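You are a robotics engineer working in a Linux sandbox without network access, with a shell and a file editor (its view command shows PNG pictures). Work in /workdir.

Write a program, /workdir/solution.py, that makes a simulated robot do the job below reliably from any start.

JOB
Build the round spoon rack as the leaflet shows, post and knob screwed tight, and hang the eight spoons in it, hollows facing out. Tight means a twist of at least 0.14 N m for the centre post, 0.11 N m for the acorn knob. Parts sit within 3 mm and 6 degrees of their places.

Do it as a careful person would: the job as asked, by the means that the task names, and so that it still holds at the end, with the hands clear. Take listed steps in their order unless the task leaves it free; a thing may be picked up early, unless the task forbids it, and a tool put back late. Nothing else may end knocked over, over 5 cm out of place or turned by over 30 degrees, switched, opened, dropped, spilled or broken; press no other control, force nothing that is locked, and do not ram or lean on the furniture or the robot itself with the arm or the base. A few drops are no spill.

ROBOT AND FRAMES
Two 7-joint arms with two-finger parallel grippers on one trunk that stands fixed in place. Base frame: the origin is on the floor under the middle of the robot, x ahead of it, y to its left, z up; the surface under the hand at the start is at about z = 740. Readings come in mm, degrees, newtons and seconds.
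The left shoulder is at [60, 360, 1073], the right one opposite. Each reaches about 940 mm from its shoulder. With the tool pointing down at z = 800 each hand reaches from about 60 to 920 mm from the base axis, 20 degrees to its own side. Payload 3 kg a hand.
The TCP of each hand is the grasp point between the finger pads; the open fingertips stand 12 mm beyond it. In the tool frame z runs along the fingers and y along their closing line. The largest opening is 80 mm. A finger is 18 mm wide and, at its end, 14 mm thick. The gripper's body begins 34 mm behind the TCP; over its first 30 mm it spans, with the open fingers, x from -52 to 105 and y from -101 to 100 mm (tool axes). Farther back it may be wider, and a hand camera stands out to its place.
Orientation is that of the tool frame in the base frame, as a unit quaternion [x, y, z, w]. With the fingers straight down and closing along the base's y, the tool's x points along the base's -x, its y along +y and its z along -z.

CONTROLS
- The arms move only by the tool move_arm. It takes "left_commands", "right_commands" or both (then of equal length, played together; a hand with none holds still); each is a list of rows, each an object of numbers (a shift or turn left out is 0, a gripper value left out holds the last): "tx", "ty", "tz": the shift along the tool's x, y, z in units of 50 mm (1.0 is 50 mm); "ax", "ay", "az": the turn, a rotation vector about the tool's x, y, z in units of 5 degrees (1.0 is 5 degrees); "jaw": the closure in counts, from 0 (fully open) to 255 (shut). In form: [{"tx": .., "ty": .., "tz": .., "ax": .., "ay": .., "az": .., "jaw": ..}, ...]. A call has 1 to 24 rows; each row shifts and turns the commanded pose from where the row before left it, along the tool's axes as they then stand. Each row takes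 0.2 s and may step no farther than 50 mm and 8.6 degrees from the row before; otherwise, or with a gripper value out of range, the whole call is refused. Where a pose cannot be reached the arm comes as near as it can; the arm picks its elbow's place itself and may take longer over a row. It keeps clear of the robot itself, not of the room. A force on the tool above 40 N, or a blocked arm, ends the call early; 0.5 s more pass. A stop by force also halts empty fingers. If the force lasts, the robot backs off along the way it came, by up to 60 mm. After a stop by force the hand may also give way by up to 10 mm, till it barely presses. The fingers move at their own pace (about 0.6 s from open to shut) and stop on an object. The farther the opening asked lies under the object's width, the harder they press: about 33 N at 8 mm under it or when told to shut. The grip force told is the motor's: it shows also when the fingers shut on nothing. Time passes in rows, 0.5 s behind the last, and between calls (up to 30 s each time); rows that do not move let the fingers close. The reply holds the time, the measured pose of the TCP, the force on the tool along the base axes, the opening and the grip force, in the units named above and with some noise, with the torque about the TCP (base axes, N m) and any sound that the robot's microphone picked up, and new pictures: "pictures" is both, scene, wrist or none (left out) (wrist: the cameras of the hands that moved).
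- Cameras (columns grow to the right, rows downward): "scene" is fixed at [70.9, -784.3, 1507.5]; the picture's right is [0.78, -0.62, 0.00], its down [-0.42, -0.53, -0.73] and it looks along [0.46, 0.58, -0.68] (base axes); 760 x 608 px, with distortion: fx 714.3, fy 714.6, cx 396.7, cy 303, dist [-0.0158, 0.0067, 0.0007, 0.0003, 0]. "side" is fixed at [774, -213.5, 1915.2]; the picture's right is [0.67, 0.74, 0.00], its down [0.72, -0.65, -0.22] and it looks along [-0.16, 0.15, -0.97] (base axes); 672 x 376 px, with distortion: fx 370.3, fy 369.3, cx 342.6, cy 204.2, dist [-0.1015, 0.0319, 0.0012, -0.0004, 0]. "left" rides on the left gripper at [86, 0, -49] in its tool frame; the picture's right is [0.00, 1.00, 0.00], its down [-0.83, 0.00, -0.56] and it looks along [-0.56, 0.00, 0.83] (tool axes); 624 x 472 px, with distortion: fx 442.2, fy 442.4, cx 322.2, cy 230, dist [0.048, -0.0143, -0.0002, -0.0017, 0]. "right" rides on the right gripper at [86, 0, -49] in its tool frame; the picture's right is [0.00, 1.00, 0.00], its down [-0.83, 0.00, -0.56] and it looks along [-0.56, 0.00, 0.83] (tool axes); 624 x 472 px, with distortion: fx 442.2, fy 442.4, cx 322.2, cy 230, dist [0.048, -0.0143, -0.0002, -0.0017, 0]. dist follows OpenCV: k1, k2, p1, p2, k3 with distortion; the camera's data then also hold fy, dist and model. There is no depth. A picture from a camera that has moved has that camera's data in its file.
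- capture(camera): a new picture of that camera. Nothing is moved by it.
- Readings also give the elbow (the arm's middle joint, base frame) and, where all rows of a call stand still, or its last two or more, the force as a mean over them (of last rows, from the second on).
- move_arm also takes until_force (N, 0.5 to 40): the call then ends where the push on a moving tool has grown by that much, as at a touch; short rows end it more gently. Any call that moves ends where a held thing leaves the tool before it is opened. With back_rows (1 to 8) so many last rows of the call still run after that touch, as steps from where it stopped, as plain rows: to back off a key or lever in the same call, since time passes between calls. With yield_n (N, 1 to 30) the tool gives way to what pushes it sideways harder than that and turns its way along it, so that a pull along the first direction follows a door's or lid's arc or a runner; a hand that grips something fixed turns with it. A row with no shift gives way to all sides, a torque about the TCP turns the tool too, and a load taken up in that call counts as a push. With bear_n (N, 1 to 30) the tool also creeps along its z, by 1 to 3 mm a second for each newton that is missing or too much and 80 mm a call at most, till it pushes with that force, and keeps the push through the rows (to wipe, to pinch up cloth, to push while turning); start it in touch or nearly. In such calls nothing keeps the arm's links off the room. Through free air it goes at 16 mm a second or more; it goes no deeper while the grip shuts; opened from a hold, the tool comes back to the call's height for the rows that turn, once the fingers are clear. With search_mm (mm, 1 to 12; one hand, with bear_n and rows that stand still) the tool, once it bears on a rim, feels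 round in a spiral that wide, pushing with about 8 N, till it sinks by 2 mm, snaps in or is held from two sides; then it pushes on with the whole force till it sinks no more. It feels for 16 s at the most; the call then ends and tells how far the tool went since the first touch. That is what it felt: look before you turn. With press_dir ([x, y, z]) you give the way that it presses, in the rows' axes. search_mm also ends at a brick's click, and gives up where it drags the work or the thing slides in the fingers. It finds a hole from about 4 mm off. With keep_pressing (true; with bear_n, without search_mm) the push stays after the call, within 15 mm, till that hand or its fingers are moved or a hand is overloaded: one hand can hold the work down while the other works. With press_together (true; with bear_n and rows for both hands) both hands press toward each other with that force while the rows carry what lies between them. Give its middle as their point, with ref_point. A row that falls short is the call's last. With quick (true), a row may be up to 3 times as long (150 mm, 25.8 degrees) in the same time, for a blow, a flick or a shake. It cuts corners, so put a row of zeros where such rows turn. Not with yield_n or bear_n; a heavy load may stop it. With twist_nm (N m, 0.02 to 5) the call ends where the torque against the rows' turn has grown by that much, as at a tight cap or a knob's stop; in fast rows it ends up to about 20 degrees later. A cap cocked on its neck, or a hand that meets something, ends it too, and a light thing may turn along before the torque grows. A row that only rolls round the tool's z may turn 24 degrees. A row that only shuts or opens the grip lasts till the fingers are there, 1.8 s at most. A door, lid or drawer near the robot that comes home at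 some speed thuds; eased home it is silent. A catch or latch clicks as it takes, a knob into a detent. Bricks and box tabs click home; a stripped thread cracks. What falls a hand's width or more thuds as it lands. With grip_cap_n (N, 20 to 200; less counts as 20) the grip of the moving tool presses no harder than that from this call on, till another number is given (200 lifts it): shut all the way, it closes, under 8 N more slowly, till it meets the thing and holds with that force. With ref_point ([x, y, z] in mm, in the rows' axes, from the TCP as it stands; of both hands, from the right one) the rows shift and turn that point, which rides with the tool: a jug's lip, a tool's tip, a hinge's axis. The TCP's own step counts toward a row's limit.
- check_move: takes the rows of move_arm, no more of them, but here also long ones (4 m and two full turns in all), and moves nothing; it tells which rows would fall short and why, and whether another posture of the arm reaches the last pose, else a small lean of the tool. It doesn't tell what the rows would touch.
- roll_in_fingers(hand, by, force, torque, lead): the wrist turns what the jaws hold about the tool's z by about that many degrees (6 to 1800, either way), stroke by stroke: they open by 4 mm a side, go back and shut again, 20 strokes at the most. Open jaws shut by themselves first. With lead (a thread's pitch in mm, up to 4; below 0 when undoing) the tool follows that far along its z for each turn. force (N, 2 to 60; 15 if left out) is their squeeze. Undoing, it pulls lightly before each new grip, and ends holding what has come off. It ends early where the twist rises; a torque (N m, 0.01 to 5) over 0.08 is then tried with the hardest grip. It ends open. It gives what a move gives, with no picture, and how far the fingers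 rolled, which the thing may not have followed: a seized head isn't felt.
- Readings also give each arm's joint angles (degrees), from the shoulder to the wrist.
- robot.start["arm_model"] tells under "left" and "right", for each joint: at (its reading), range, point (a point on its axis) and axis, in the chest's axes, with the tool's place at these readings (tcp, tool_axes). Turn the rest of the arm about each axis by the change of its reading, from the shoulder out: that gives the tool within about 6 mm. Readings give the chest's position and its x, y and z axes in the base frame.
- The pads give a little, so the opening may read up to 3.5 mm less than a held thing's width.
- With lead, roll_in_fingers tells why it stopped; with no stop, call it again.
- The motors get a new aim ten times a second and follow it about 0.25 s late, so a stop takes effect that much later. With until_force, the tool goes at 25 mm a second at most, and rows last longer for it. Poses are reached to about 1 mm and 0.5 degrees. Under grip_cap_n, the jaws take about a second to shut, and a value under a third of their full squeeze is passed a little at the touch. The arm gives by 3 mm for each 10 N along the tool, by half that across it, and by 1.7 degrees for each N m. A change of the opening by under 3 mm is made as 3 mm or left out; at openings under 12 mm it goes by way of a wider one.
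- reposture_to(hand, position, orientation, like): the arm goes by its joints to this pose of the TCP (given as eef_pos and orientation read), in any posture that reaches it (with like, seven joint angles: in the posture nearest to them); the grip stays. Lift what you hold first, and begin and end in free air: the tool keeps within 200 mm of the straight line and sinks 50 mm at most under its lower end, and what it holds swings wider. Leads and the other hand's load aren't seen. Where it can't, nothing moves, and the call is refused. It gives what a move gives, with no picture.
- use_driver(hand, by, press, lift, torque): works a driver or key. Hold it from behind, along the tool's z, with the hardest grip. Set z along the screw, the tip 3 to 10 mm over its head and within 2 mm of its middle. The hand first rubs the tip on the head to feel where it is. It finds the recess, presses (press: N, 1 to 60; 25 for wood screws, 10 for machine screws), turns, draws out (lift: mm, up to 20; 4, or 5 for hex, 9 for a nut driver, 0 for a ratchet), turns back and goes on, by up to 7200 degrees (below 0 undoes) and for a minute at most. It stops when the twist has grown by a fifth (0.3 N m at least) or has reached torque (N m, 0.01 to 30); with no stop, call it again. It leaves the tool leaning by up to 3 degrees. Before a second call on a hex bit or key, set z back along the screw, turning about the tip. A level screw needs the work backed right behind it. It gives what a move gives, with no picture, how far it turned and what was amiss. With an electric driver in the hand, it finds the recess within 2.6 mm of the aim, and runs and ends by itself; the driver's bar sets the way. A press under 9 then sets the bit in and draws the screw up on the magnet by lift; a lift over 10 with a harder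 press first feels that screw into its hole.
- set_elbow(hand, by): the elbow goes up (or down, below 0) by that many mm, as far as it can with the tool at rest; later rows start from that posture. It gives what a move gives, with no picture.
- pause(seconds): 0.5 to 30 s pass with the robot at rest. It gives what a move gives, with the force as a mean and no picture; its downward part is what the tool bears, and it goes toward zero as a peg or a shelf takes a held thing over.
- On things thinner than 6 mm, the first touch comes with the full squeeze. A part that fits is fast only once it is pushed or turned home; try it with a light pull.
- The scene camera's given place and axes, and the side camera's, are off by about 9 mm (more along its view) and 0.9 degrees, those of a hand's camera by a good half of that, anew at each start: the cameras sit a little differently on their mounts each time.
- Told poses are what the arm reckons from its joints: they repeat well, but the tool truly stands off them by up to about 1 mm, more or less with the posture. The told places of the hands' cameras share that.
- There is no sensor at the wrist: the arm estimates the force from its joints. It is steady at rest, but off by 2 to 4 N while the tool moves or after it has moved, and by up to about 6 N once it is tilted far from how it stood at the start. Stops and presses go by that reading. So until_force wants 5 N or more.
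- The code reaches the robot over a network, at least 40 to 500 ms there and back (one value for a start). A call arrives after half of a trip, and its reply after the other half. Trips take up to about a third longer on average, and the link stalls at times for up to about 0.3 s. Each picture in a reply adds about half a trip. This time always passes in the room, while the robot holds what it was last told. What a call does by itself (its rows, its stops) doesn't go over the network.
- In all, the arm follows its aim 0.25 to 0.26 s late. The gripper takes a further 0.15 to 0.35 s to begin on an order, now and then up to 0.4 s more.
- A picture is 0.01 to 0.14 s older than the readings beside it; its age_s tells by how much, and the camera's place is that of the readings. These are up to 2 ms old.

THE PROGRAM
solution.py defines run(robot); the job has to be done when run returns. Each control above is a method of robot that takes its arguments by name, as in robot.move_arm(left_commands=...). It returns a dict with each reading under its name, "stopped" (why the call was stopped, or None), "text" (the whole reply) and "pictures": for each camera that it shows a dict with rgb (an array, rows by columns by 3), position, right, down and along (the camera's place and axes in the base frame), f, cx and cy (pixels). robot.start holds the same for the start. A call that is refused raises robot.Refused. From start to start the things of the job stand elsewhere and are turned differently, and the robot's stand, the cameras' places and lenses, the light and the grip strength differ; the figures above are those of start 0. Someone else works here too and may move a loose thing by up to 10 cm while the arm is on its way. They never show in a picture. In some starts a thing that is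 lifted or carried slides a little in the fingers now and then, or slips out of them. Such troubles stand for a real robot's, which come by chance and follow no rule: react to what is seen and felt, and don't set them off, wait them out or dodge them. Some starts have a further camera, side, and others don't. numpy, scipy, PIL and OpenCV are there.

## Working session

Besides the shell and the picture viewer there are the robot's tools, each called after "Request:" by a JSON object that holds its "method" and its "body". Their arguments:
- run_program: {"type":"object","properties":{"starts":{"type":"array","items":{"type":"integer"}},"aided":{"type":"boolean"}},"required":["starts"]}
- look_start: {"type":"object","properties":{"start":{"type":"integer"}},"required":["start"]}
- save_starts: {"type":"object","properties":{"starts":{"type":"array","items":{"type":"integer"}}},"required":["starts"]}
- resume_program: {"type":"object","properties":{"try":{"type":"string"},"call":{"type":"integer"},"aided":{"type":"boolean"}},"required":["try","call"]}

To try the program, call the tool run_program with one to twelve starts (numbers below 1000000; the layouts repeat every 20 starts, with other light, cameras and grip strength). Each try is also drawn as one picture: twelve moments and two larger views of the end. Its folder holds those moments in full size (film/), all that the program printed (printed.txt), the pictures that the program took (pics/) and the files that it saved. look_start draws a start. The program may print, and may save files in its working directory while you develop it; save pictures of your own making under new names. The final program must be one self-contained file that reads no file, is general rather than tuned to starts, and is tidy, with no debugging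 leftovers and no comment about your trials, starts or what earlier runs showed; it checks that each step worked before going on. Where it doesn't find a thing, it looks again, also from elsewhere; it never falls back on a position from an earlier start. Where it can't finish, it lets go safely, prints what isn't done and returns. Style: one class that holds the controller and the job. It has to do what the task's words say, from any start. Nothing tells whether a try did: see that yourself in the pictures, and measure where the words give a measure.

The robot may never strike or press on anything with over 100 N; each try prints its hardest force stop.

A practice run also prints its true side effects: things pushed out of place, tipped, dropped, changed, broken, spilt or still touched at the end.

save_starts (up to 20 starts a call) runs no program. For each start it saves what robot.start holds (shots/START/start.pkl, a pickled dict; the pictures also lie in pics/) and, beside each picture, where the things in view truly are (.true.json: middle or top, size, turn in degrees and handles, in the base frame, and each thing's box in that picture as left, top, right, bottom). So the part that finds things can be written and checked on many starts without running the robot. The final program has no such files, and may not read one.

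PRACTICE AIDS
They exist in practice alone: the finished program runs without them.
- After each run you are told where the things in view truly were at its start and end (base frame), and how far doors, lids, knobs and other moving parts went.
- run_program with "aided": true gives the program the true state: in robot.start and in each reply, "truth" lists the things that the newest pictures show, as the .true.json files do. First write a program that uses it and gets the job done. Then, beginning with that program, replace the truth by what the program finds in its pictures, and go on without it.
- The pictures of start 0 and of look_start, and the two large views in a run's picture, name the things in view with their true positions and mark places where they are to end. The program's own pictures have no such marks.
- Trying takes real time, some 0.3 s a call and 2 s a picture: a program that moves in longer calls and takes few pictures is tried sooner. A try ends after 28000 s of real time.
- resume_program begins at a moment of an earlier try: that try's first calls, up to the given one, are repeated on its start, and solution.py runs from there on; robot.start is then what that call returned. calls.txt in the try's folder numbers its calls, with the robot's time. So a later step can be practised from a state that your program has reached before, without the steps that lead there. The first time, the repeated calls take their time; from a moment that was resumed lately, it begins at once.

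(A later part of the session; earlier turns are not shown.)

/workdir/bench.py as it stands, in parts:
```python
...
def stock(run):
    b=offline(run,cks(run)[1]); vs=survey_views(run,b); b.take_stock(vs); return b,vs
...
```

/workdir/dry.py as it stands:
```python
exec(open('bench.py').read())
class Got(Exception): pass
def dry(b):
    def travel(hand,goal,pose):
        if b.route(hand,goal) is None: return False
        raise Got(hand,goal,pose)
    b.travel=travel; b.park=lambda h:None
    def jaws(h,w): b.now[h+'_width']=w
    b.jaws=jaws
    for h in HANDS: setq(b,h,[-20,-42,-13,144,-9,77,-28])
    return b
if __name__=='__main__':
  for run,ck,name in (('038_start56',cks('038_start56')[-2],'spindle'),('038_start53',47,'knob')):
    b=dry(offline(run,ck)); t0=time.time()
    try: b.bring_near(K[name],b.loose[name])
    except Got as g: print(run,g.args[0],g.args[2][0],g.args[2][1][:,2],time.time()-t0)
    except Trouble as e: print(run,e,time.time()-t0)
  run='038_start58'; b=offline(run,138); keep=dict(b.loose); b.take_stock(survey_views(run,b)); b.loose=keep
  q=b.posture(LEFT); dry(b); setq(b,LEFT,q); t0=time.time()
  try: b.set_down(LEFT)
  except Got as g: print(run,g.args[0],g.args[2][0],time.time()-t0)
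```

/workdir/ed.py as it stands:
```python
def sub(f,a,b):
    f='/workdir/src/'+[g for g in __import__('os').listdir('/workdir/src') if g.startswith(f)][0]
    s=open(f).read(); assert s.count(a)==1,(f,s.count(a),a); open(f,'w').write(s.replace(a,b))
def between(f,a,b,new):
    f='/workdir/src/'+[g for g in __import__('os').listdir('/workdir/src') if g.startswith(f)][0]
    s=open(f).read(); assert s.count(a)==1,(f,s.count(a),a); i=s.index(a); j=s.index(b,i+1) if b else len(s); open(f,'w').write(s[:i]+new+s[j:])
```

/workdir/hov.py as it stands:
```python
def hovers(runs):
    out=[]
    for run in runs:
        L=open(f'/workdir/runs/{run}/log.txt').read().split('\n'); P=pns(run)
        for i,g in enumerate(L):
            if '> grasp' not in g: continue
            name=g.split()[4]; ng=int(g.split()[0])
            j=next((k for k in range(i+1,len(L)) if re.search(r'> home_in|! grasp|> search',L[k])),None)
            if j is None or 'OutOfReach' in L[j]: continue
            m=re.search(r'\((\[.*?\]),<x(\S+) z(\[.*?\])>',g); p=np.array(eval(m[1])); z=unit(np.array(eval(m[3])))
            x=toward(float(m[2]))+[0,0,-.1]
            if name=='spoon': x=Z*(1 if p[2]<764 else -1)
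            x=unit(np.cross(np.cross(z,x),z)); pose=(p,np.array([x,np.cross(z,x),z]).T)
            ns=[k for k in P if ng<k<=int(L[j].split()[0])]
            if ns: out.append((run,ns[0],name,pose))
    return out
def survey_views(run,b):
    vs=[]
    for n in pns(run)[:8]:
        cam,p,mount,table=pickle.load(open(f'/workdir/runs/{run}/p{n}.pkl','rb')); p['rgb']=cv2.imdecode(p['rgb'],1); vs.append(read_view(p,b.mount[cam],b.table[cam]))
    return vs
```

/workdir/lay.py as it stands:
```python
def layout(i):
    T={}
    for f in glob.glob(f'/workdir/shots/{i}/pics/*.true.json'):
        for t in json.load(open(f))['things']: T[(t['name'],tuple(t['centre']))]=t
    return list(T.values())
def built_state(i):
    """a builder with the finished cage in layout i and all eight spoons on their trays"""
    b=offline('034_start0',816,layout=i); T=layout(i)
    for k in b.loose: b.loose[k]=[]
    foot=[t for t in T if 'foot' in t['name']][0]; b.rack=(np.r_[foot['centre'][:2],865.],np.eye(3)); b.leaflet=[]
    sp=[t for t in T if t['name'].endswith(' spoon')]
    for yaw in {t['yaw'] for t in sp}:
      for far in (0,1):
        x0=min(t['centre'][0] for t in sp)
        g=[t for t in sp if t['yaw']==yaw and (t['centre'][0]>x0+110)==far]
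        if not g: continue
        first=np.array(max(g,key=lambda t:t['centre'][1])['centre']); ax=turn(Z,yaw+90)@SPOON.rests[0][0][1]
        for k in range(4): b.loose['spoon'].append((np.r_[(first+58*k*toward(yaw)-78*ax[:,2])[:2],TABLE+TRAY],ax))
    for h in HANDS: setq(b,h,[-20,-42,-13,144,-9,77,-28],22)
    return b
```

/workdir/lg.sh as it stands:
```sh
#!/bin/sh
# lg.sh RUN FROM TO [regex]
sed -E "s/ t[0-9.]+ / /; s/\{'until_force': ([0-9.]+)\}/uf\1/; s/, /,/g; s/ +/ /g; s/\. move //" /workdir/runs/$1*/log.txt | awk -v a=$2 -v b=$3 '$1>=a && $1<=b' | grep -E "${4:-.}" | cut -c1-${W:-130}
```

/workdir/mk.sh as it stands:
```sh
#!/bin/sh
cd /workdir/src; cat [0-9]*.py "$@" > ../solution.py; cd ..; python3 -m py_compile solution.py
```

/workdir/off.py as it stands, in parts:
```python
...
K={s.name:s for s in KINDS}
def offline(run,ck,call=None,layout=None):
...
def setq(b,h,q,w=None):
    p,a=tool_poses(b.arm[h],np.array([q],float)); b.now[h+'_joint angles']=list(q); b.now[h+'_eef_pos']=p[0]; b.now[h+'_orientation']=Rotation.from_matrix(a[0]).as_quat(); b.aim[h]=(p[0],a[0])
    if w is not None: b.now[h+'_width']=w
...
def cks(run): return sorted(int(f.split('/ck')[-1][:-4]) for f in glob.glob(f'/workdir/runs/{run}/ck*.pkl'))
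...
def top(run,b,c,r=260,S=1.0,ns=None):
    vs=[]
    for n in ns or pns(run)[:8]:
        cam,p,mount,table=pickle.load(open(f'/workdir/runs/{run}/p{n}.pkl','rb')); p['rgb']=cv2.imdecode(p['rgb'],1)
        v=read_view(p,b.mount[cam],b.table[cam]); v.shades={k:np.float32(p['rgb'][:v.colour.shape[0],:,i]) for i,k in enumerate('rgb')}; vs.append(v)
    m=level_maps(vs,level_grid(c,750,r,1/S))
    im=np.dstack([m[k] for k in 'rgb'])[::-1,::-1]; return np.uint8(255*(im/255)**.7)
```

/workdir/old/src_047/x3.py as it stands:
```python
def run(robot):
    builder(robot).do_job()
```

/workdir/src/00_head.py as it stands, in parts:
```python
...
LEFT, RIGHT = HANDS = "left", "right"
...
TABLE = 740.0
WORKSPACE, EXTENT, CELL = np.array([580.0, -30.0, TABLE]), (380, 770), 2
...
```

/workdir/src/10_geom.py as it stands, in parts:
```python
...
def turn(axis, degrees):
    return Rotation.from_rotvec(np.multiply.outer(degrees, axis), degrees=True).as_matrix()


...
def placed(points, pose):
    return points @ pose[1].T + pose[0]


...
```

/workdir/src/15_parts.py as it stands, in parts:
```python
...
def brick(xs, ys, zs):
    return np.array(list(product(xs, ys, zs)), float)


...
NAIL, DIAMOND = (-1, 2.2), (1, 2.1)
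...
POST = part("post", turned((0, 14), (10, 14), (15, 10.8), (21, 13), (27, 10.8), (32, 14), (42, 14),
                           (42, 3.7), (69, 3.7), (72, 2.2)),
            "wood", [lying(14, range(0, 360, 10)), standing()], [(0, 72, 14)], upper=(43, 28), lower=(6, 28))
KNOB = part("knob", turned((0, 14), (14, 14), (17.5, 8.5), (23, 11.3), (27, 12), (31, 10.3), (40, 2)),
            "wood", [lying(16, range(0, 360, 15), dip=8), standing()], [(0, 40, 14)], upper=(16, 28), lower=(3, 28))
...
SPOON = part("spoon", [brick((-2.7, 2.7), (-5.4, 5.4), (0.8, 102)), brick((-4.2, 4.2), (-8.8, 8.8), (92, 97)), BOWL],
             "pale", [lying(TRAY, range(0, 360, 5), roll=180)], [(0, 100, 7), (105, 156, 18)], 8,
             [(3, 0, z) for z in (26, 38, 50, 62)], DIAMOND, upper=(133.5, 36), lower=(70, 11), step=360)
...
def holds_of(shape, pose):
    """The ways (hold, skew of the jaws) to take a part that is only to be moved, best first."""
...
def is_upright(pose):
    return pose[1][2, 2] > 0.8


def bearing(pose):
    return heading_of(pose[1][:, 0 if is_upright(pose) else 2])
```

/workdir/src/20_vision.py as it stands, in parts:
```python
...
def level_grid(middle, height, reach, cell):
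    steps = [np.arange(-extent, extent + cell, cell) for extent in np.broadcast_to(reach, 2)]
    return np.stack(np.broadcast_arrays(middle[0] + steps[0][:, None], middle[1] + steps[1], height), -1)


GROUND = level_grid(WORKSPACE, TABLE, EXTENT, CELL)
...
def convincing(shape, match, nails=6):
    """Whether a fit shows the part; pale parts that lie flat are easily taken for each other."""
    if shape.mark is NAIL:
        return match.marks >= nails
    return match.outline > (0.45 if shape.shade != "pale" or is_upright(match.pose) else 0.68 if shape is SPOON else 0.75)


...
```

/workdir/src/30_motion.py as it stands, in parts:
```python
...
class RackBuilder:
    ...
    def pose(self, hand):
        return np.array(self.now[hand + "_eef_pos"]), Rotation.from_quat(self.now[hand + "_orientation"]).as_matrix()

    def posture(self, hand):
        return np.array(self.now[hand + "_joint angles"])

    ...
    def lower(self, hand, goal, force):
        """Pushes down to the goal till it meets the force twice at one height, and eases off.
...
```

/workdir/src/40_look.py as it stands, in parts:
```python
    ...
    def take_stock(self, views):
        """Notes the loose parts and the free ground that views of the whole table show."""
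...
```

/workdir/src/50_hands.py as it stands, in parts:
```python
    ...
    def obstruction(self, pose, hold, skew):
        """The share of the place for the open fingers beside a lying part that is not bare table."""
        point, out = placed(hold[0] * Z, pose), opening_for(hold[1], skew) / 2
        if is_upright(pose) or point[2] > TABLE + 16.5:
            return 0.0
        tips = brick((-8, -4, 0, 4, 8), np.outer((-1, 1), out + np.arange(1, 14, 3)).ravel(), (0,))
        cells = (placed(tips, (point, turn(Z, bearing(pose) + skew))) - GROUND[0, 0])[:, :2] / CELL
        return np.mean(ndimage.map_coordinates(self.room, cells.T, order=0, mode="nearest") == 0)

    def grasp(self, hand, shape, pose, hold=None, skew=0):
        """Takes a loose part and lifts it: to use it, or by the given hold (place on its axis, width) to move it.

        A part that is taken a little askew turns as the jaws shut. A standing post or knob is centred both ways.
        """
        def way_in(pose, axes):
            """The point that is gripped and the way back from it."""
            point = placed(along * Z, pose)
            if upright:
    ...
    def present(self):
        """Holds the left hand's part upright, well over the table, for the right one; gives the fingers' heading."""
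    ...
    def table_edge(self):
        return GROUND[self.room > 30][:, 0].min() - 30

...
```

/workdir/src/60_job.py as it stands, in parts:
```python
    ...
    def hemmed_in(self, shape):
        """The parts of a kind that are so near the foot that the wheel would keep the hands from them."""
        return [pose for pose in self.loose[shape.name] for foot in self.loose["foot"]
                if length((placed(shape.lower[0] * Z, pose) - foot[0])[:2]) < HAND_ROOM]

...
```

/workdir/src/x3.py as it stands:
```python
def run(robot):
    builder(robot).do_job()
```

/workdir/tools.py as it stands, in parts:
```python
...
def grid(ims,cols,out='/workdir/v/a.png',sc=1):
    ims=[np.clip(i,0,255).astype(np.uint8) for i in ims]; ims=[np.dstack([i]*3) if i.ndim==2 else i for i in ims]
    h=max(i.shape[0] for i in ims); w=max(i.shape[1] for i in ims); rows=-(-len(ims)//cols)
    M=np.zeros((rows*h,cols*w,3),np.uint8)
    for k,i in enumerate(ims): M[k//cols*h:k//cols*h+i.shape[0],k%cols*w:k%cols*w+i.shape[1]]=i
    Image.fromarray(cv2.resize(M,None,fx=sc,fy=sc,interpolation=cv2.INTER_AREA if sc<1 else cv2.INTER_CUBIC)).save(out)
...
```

```bash
cd /workdir && python3 - <<'EOF'
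exec(open('ed.py').read())
between('20','def convincing(shape, match, nails=6):','def hole_darkness','''def convincing(shape, match, nails=6):
    """Whether a fit shows the part; pale parts on the table are easily taken for each other."""
    if shape.mark is NAIL:
        return match.marks >= nails
    raised = is_upright(match.pose) and match.pose[0][2] > TABLE + 3
    return match.outline > (0.45 if shape.shade != "pale" or raised else 0.68 if shape is SPOON else 0.75)


''')
EOF
cat > t.py <<'EOF'
exec(open('bench.py').read())
import sys
runs=sorted(os.path.basename(d) for d in glob.glob('runs/0[34][5678]_*') if len(cks(os.path.basename(d)))>3 and cks(os.path.basename(d))[0]==0)
done=set(); sel=[]
for r in runs[::-1]:
    i=int(r.split('start')[1])%20
    if i not in done: done.add(i); sel.append(r)
for run in sel[int(sys.argv[1])::2]:
    t0=time.time(); b,vs=stock(run)
    print(run,round(time.time()-t0,1),b.table_edge(),[len(v) for k,v in b.loose.items()],
      [(k,is_upright(p),[float(round(b.obstruction(p,h,s),2)) for h,s in holds_of(K[k],p)][:2]) for k in ('post','knob') for p in b.loose[k]],
      'spoon',max(b.obstruction(p,SPOON.lower,0) for p in b.loose['spoon']),[len(b.hemmed_in(s)) for s in (POST,KNOB,SPOON)],flush=True)
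EOF
(python3 t.py 0 > o0.txt 2>&1 &  python3 t.py 1 > o1.txt 2>&1; wait); cat o0.txt o1.txt
```

```text
047_start58 14.9 324.0 [1, 1, 1, 1, 8, 1, 1, 8] [('post', np.False_, [0.0, 0.0]), ('knob', np.False_, [0.34, 0.1])] spoon 0.0 [1, 0, 2]
047_start50 15.1 328.0 [1, 1, 1, 1, 8, 1, 1, 8] [('post', np.False_, [0.0, 0.0]), ('knob', np.False_, [0.0, 0.0])] spoon 0.0 [1, 0, 2]
047_start48 15.3 326.0 [1, 1, 1, 1, 8, 1, 1, 8] [('post', np.False_, [0.0, 0.0]), ('knob', np.False_, [0.0, 0.0])] spoon 0.0 [1, 0, 1]
047_start46 15.8 330.0 [1, 1, 1, 1, 8, 1, 1, 8] [('post', np.False_, [0.0, 0.0]), ('knob', np.False_, [0.0, 0.0])] spoon 0.0 [1, 1, 0]
047_start44 15.9 326.0 [1, 1, 1, 1, 8, 1, 1, 8] [('post', np.False_, [0.0, 0.0]), ('knob', np.False_, [0.0, 0.0])] spoon 0.0 [1, 1, 2]
047_start42 16.0 222.0 [1, 1, 1, 1, 8, 1, 1, 8] [('post', np.False_, [0.0, 0.0]), ('knob', np.False_, [0.0, 0.0])] spoon 0.0 [1, 1, 0]
038_start59 15.1 376.0 [1, 1, 1, 1, 8, 1, 1, 8] [('post', np.False_, [0.0, 0.0]), ('knob', np.False_, [0.0, 0.0])] spoon 0.0 [1, 0, 0]
038_start56 15.5 278.0 [1, 1, 1, 1, 8, 1, 1, 8] [('post', np.False_, [0.0, 0.0]), ('knob', np.False_, [0.0, 0.0])] spoon 0.0 [0, 0, 1]
038_start54 17.0 376.0 [1, 1, 1, 1, 8, 1, 1, 8] [('post', np.False_, [0.0, 0.0]), ('knob', np.False_, [0.0, 0.0])] spoon 0.0 [0, 1, 1]
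036_start51 15.3 372.0 [1, 1, 1, 1, 8, 1, 1, 8] [('post', np.False_, [0.0, 0.0]), ('knob', np.False_, [0.0, 0.0])] spoon 0.0 [1, 0, 1]
047_start53 14.8 328.0 [1, 1, 1, 1, 8, 1, 1, 8] [('post', np.False_, [0.0, 0.0]), ('knob', np.False_, [0.0, 0.0])] spoon 0.0 [1, 0, 0]
047_start49 16.2 278.0 [1, 1, 1, 1, 8, 1, 1, 8] [('post', np.False_, [0.0, 0.0]), ('knob', np.False_, [0.0, 0.0])] spoon 0.0 [1, 1, 0]
047_start47 15.0 278.0 [1, 1, 1, 1, 8, 1, 1, 8] [('post', np.False_, [0.0, 0.0]), ('knob', np.False_, [0.08, 0.0])] spoon 0.0 [0, 0, 1]
047_start45 15.5 326.0 [1, 1, 1, 1, 8, 1, 1, 8] [('post', np.False_, [0.0, 0.0]), ('knob', np.False_, [0.0, 0.0])] spoon 0.0 [1, 1, 2]
047_start43 15.3 378.0 [1, 1, 1, 1, 8, 1, 1, 8] [('post', np.False_, [0.0, 0.0]), ('knob', np.False_, [0.0, 0.0])] spoon 0.0 [1, 1, 0]
047_start41 15.6 212.0 [1, 1, 1, 1, 8, 1, 1, 8] [('post', np.False_, [0.0, 0.0]), ('knob', np.False_, [0.0, 0.0])] spoon 0.0 [1, 1, 2]
038_start57 14.3 218.0 [1, 1, 1, 1, 8, 1, 1, 8] [('post', np.False_, [0.0, 0.0]), ('knob', np.False_, [0.0, 0.0])] spoon 0.1 [1, 0, 1]
038_start55 15.8 308.0 [1, 1, 1, 1, 8, 1, 1, 8] [('post', np.False_, [0.0, 0.0]), ('knob', np.False_, [0.0, 0.0])] spoon 0.0 [1, 1, 0]
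036_start52 15.5 328.0 [1, 1, 1, 1, 8, 1, 1, 8] [('post', np.False_, [0.0, 0.0]), ('knob', np.False_, [0.0, 0.0])] spoon 0.0 [0, 1, 1]
```

```bash
cd /workdir && cat > t.py <<'EOF'
exec(open('bench.py').read())
ims=[]
for run,k in (('047_start58','knob'),('047_start47','knob'),('038_start57','spoon')):
    b,vs=stock(run); p=max(b.loose[k],key=lambda p:b.obstruction(p,K[k].lower,0)); c=placed(K[k].lower[0]*Z,p); print(c,bearing(p))
    im=top(run,b,c,80,2.5).copy(); 
    g=level_grid(c,750,80,0.4); r=ndimage.map_coordinates(b.room,((g-GROUND[0,0])[...,:2]/CELL).transpose(2,0,1),order=0)[::-1,::-1]
    im2=im.copy(); im2[r==0]//=3
    ims+=[im,im2]
grid(ims,4)
EOF
python3 t.py; W=170 ./lg.sh 047_start58 40 110 '>|!|STOP' | head -30
```

```text
[340.82  -7.77 755.58] -29.62863779205931
[ 305.44 -130.41  755.58] 134.6659650561959
[521.46 259.42 746.  ] 0.23177191165075425
 47 > take_stock (view4,view6,view8,view10,view14,view16,view18,view20)
 47 > attempt mount_wheel
 47 > mount_wheel
 47 > make_room
 47 > upend knob
 47 > fetch knob
 47 > pick knob
 47 > grasp left knob ([338.3,-6.3,756.0],<x150.3 z[49.3,-28.1,-8.0]>) ((0.00,<x150.3 z[0.0,0.0,-57.3]>),(2.40,<x150.3 z[5.9,10.4,-56.0]>),(2.40,<x150.3 z[-5.9,-10.4,-56.
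 51 > home_in left [0.0,0.0,0.0] [340.4,-7.4,758.1] <x149.4 z[0.0,0.0,-57.3]> (14,6)
 54 > close_on left knob ([337.8,-5.9,756.0],<x149.4 z[48.8,-28.9,-8.0]>) 3 28 1.50
 57 > hand_over
 58 > present
 64 > home_in right [0.0,0.0,0.0] [532.6,98.0,987.5] <x-80.0 z[0.0,0.3,-57.3]> (10,0)
 66 > close_on right knob ([532.7,98.2,957.5],<x-80.0 z[-0.0,-0.3,57.3]>) 30.00 28
 70 > set_down right
 70 > put_down right [432.0,-100.0,740.0] ((1.50,740.00,<x45.0 z[-0.0,-0.0,57.3]>),(1.00,740.00,<x90.0 z[-0.0,-0.0,57.3]>),(0.50,740.00,<x135.0 z[0.0,-0.0,57.3]>),(0.00,7
 72 > lower right [548.1,-296.0,770.2] 6
 73 r [548.1,-296.0,768.0] F[1.3,-1.7,3.8] Tz0.02 w24.3 q[12,26,-3,137,4,17,4] uf6 STOP stopped in row 6 (right hand): the force on the tool changed by as much as was ask
 74 > let_go right 50.00 spare=20
 76 > upend post
 76 > fetch post
 76 > pick post
 78 > grasp left post ([425.6,107.2,754.0],<x-105.6 z[-15.4,-55.2,0.0]>) ((0.00,<x74.4 z[0.0,0.0,-57.3]>),(2.40,<x74.4 z[11.5,-3.2,-56.0]>),(2.40,<x74.4 z[-11.5,3.2,-56.0
 83 > home_in left [0.0,0.0,0.0] [425.7,101.2,756.5] <x74.1 z[0.0,0.0,-57.3]> (14,6)
 86 > close_on left post ([427.3,106.9,754.0],<x-105.9 z[-15.7,-55.1,0.0]>) 6 28 1.50
 89 > hand_over
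 90 > present
 95 > home_in right [0.0,0.0,0.0] [532.1,97.1,951.9] <x-80.0 z[0.3,-0.1,-57.3]> (10,0)
 97 > close_on right post ([532.3,97.0,908.9],<x-79.9 z[-0.3,0.1,57.3]>) 43.00 28
 101 > set_down right
```

View /workdir/v/a.png

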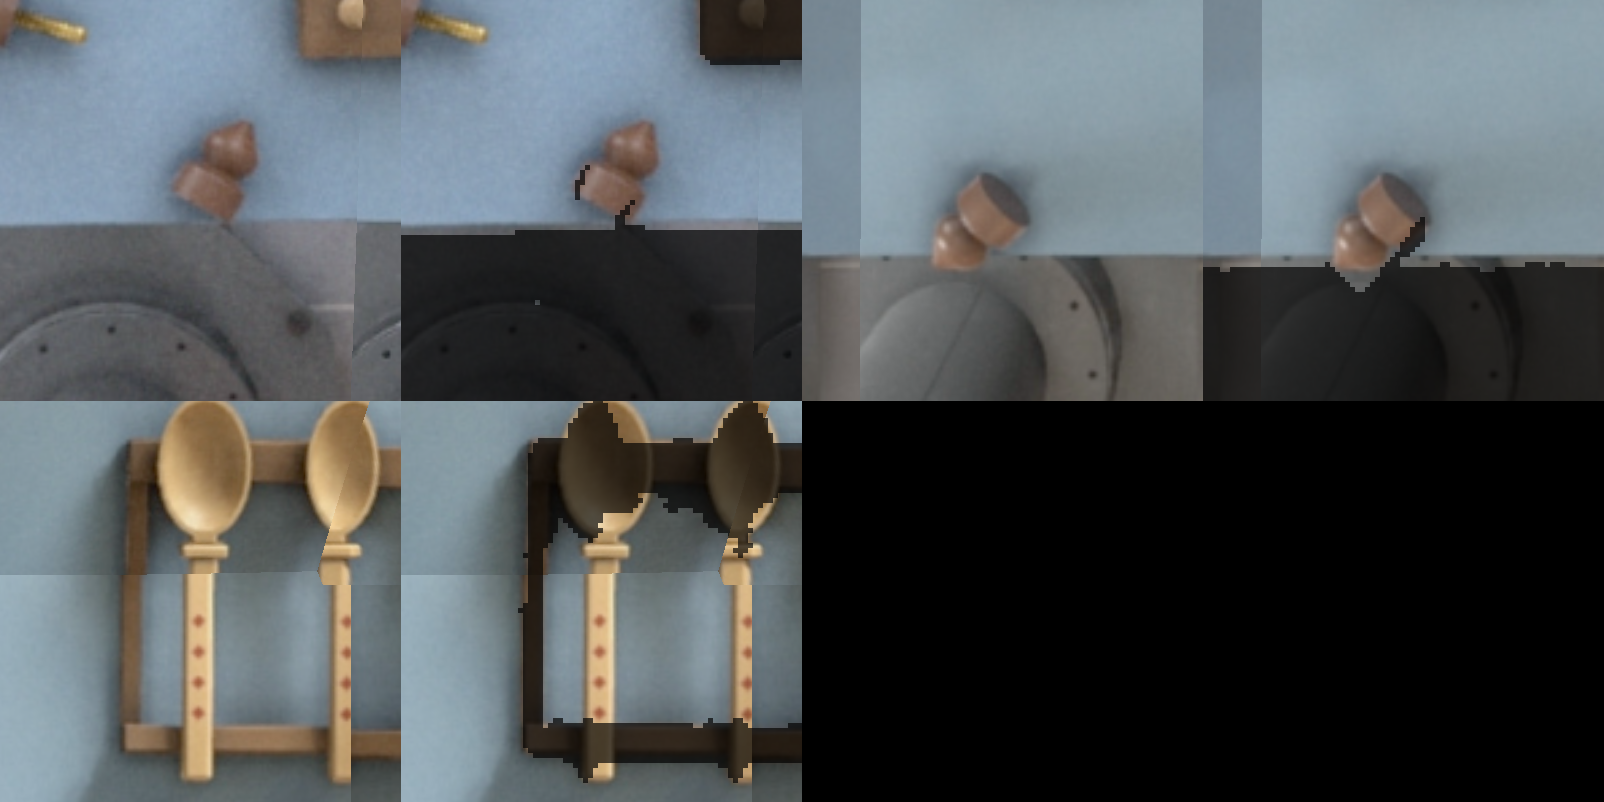

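```bash
cd /workdir && python3 - <<'EOF'
exec(open('ed.py').read())
between('50','''        tips = brick((-8, -4, 0, 4, 8)''','    def grasp(','''        tips = brick((-8, -4, 0, 4, 8), np.outer((-1, 1), out + np.arange(1, 14, 3)).ravel(), (0,))
        tips = placed(tips, (point, turn(Z, bearing(pose) + skew)))
        room = ndimage.map_coordinates(self.room, (tips - GROUND[0, 0]).T[:2] / CELL, order=0, mode="nearest")
        return np.mean((room == 0) & (tips[:, 0] > self.table_edge() + 15))

''')
sub('50','"""The share of the place for the open fingers beside a lying part that is not bare table."""','"""The share of the place for the open fingers beside a lying part that other things take up."""')
EOF
cat > t.py <<'EOF'
exec(open('dry.py').read().split("if __name__")[0])
for run,ck in (('047_start42',784),('047_start44',1263),('047_start49',1378)):
    c=max(k for k in cks(run) if k<=ck); b=offline(run,c); 
    print(run,c,{h:v and v.shape.name for h,v in b.held.items()})
    if not b.held[LEFT]: continue
    keep=dict(b.loose),b.held,b.built; b.held={h:None for h in HANDS}; b.built=[]; b.take_stock(survey_views(run,b)); b.loose,b.held,b.built=keep
    q=b.posture(LEFT); dry(b); setq(b,LEFT,q); b.now['right_width']=56; t0=time.time()
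    print(b.held[LEFT].pose)
    try: b.present()
    except Got as g: print(run,g.args[0],g.args[1].round(),g.args[2][0],'part up',(g.args[2][1]@b.held[LEFT].pose[1])[:,2],'fingers',g.args[2][1][:,2],time.time()-t0)
    except Trouble as e: print(run,e,time.time()-t0)
EOF
python3 t.py
```

```text
047_start42 784 {'left': 'spoon', 'right': None}
(array([69.08,  0.37, 15.33]), array([[ 0.23,  0.01, -0.97],
       [-0.  , -1.  , -0.01],
       [-0.97,  0.01, -0.23]]))
047_start42 left [  -4.   25.   17.  126.   55.   87. -150.] [432. 100. 915.] part up [0. 0. 1.] fingers [-0.63 -0.74 -0.23] 0.8069713115692139
047_start44 1263 {'left': 'spoon', 'right': None}
(array([65.14,  0.18, 25.54]), array([[ 0.3 , -0.02, -0.95],
       [-0.07, -1.  , -0.  ],
       [-0.95,  0.07, -0.3 ]]))
047_start44 left [ -27.   27.   28.  123.   40.   88. -148.] [466. 200. 915.] part up [-0.  0.  1.] fingers [-0.61 -0.73 -0.3 ] 0.8044414520263672
047_start49 1374 {'left': None, 'right': None}
```

```bash
cd /workdir && ./mk.sh x_dev.py x3.py && cp -r src old/src_048 && wc -l solution.py
```

```text
1895 solution.py
```

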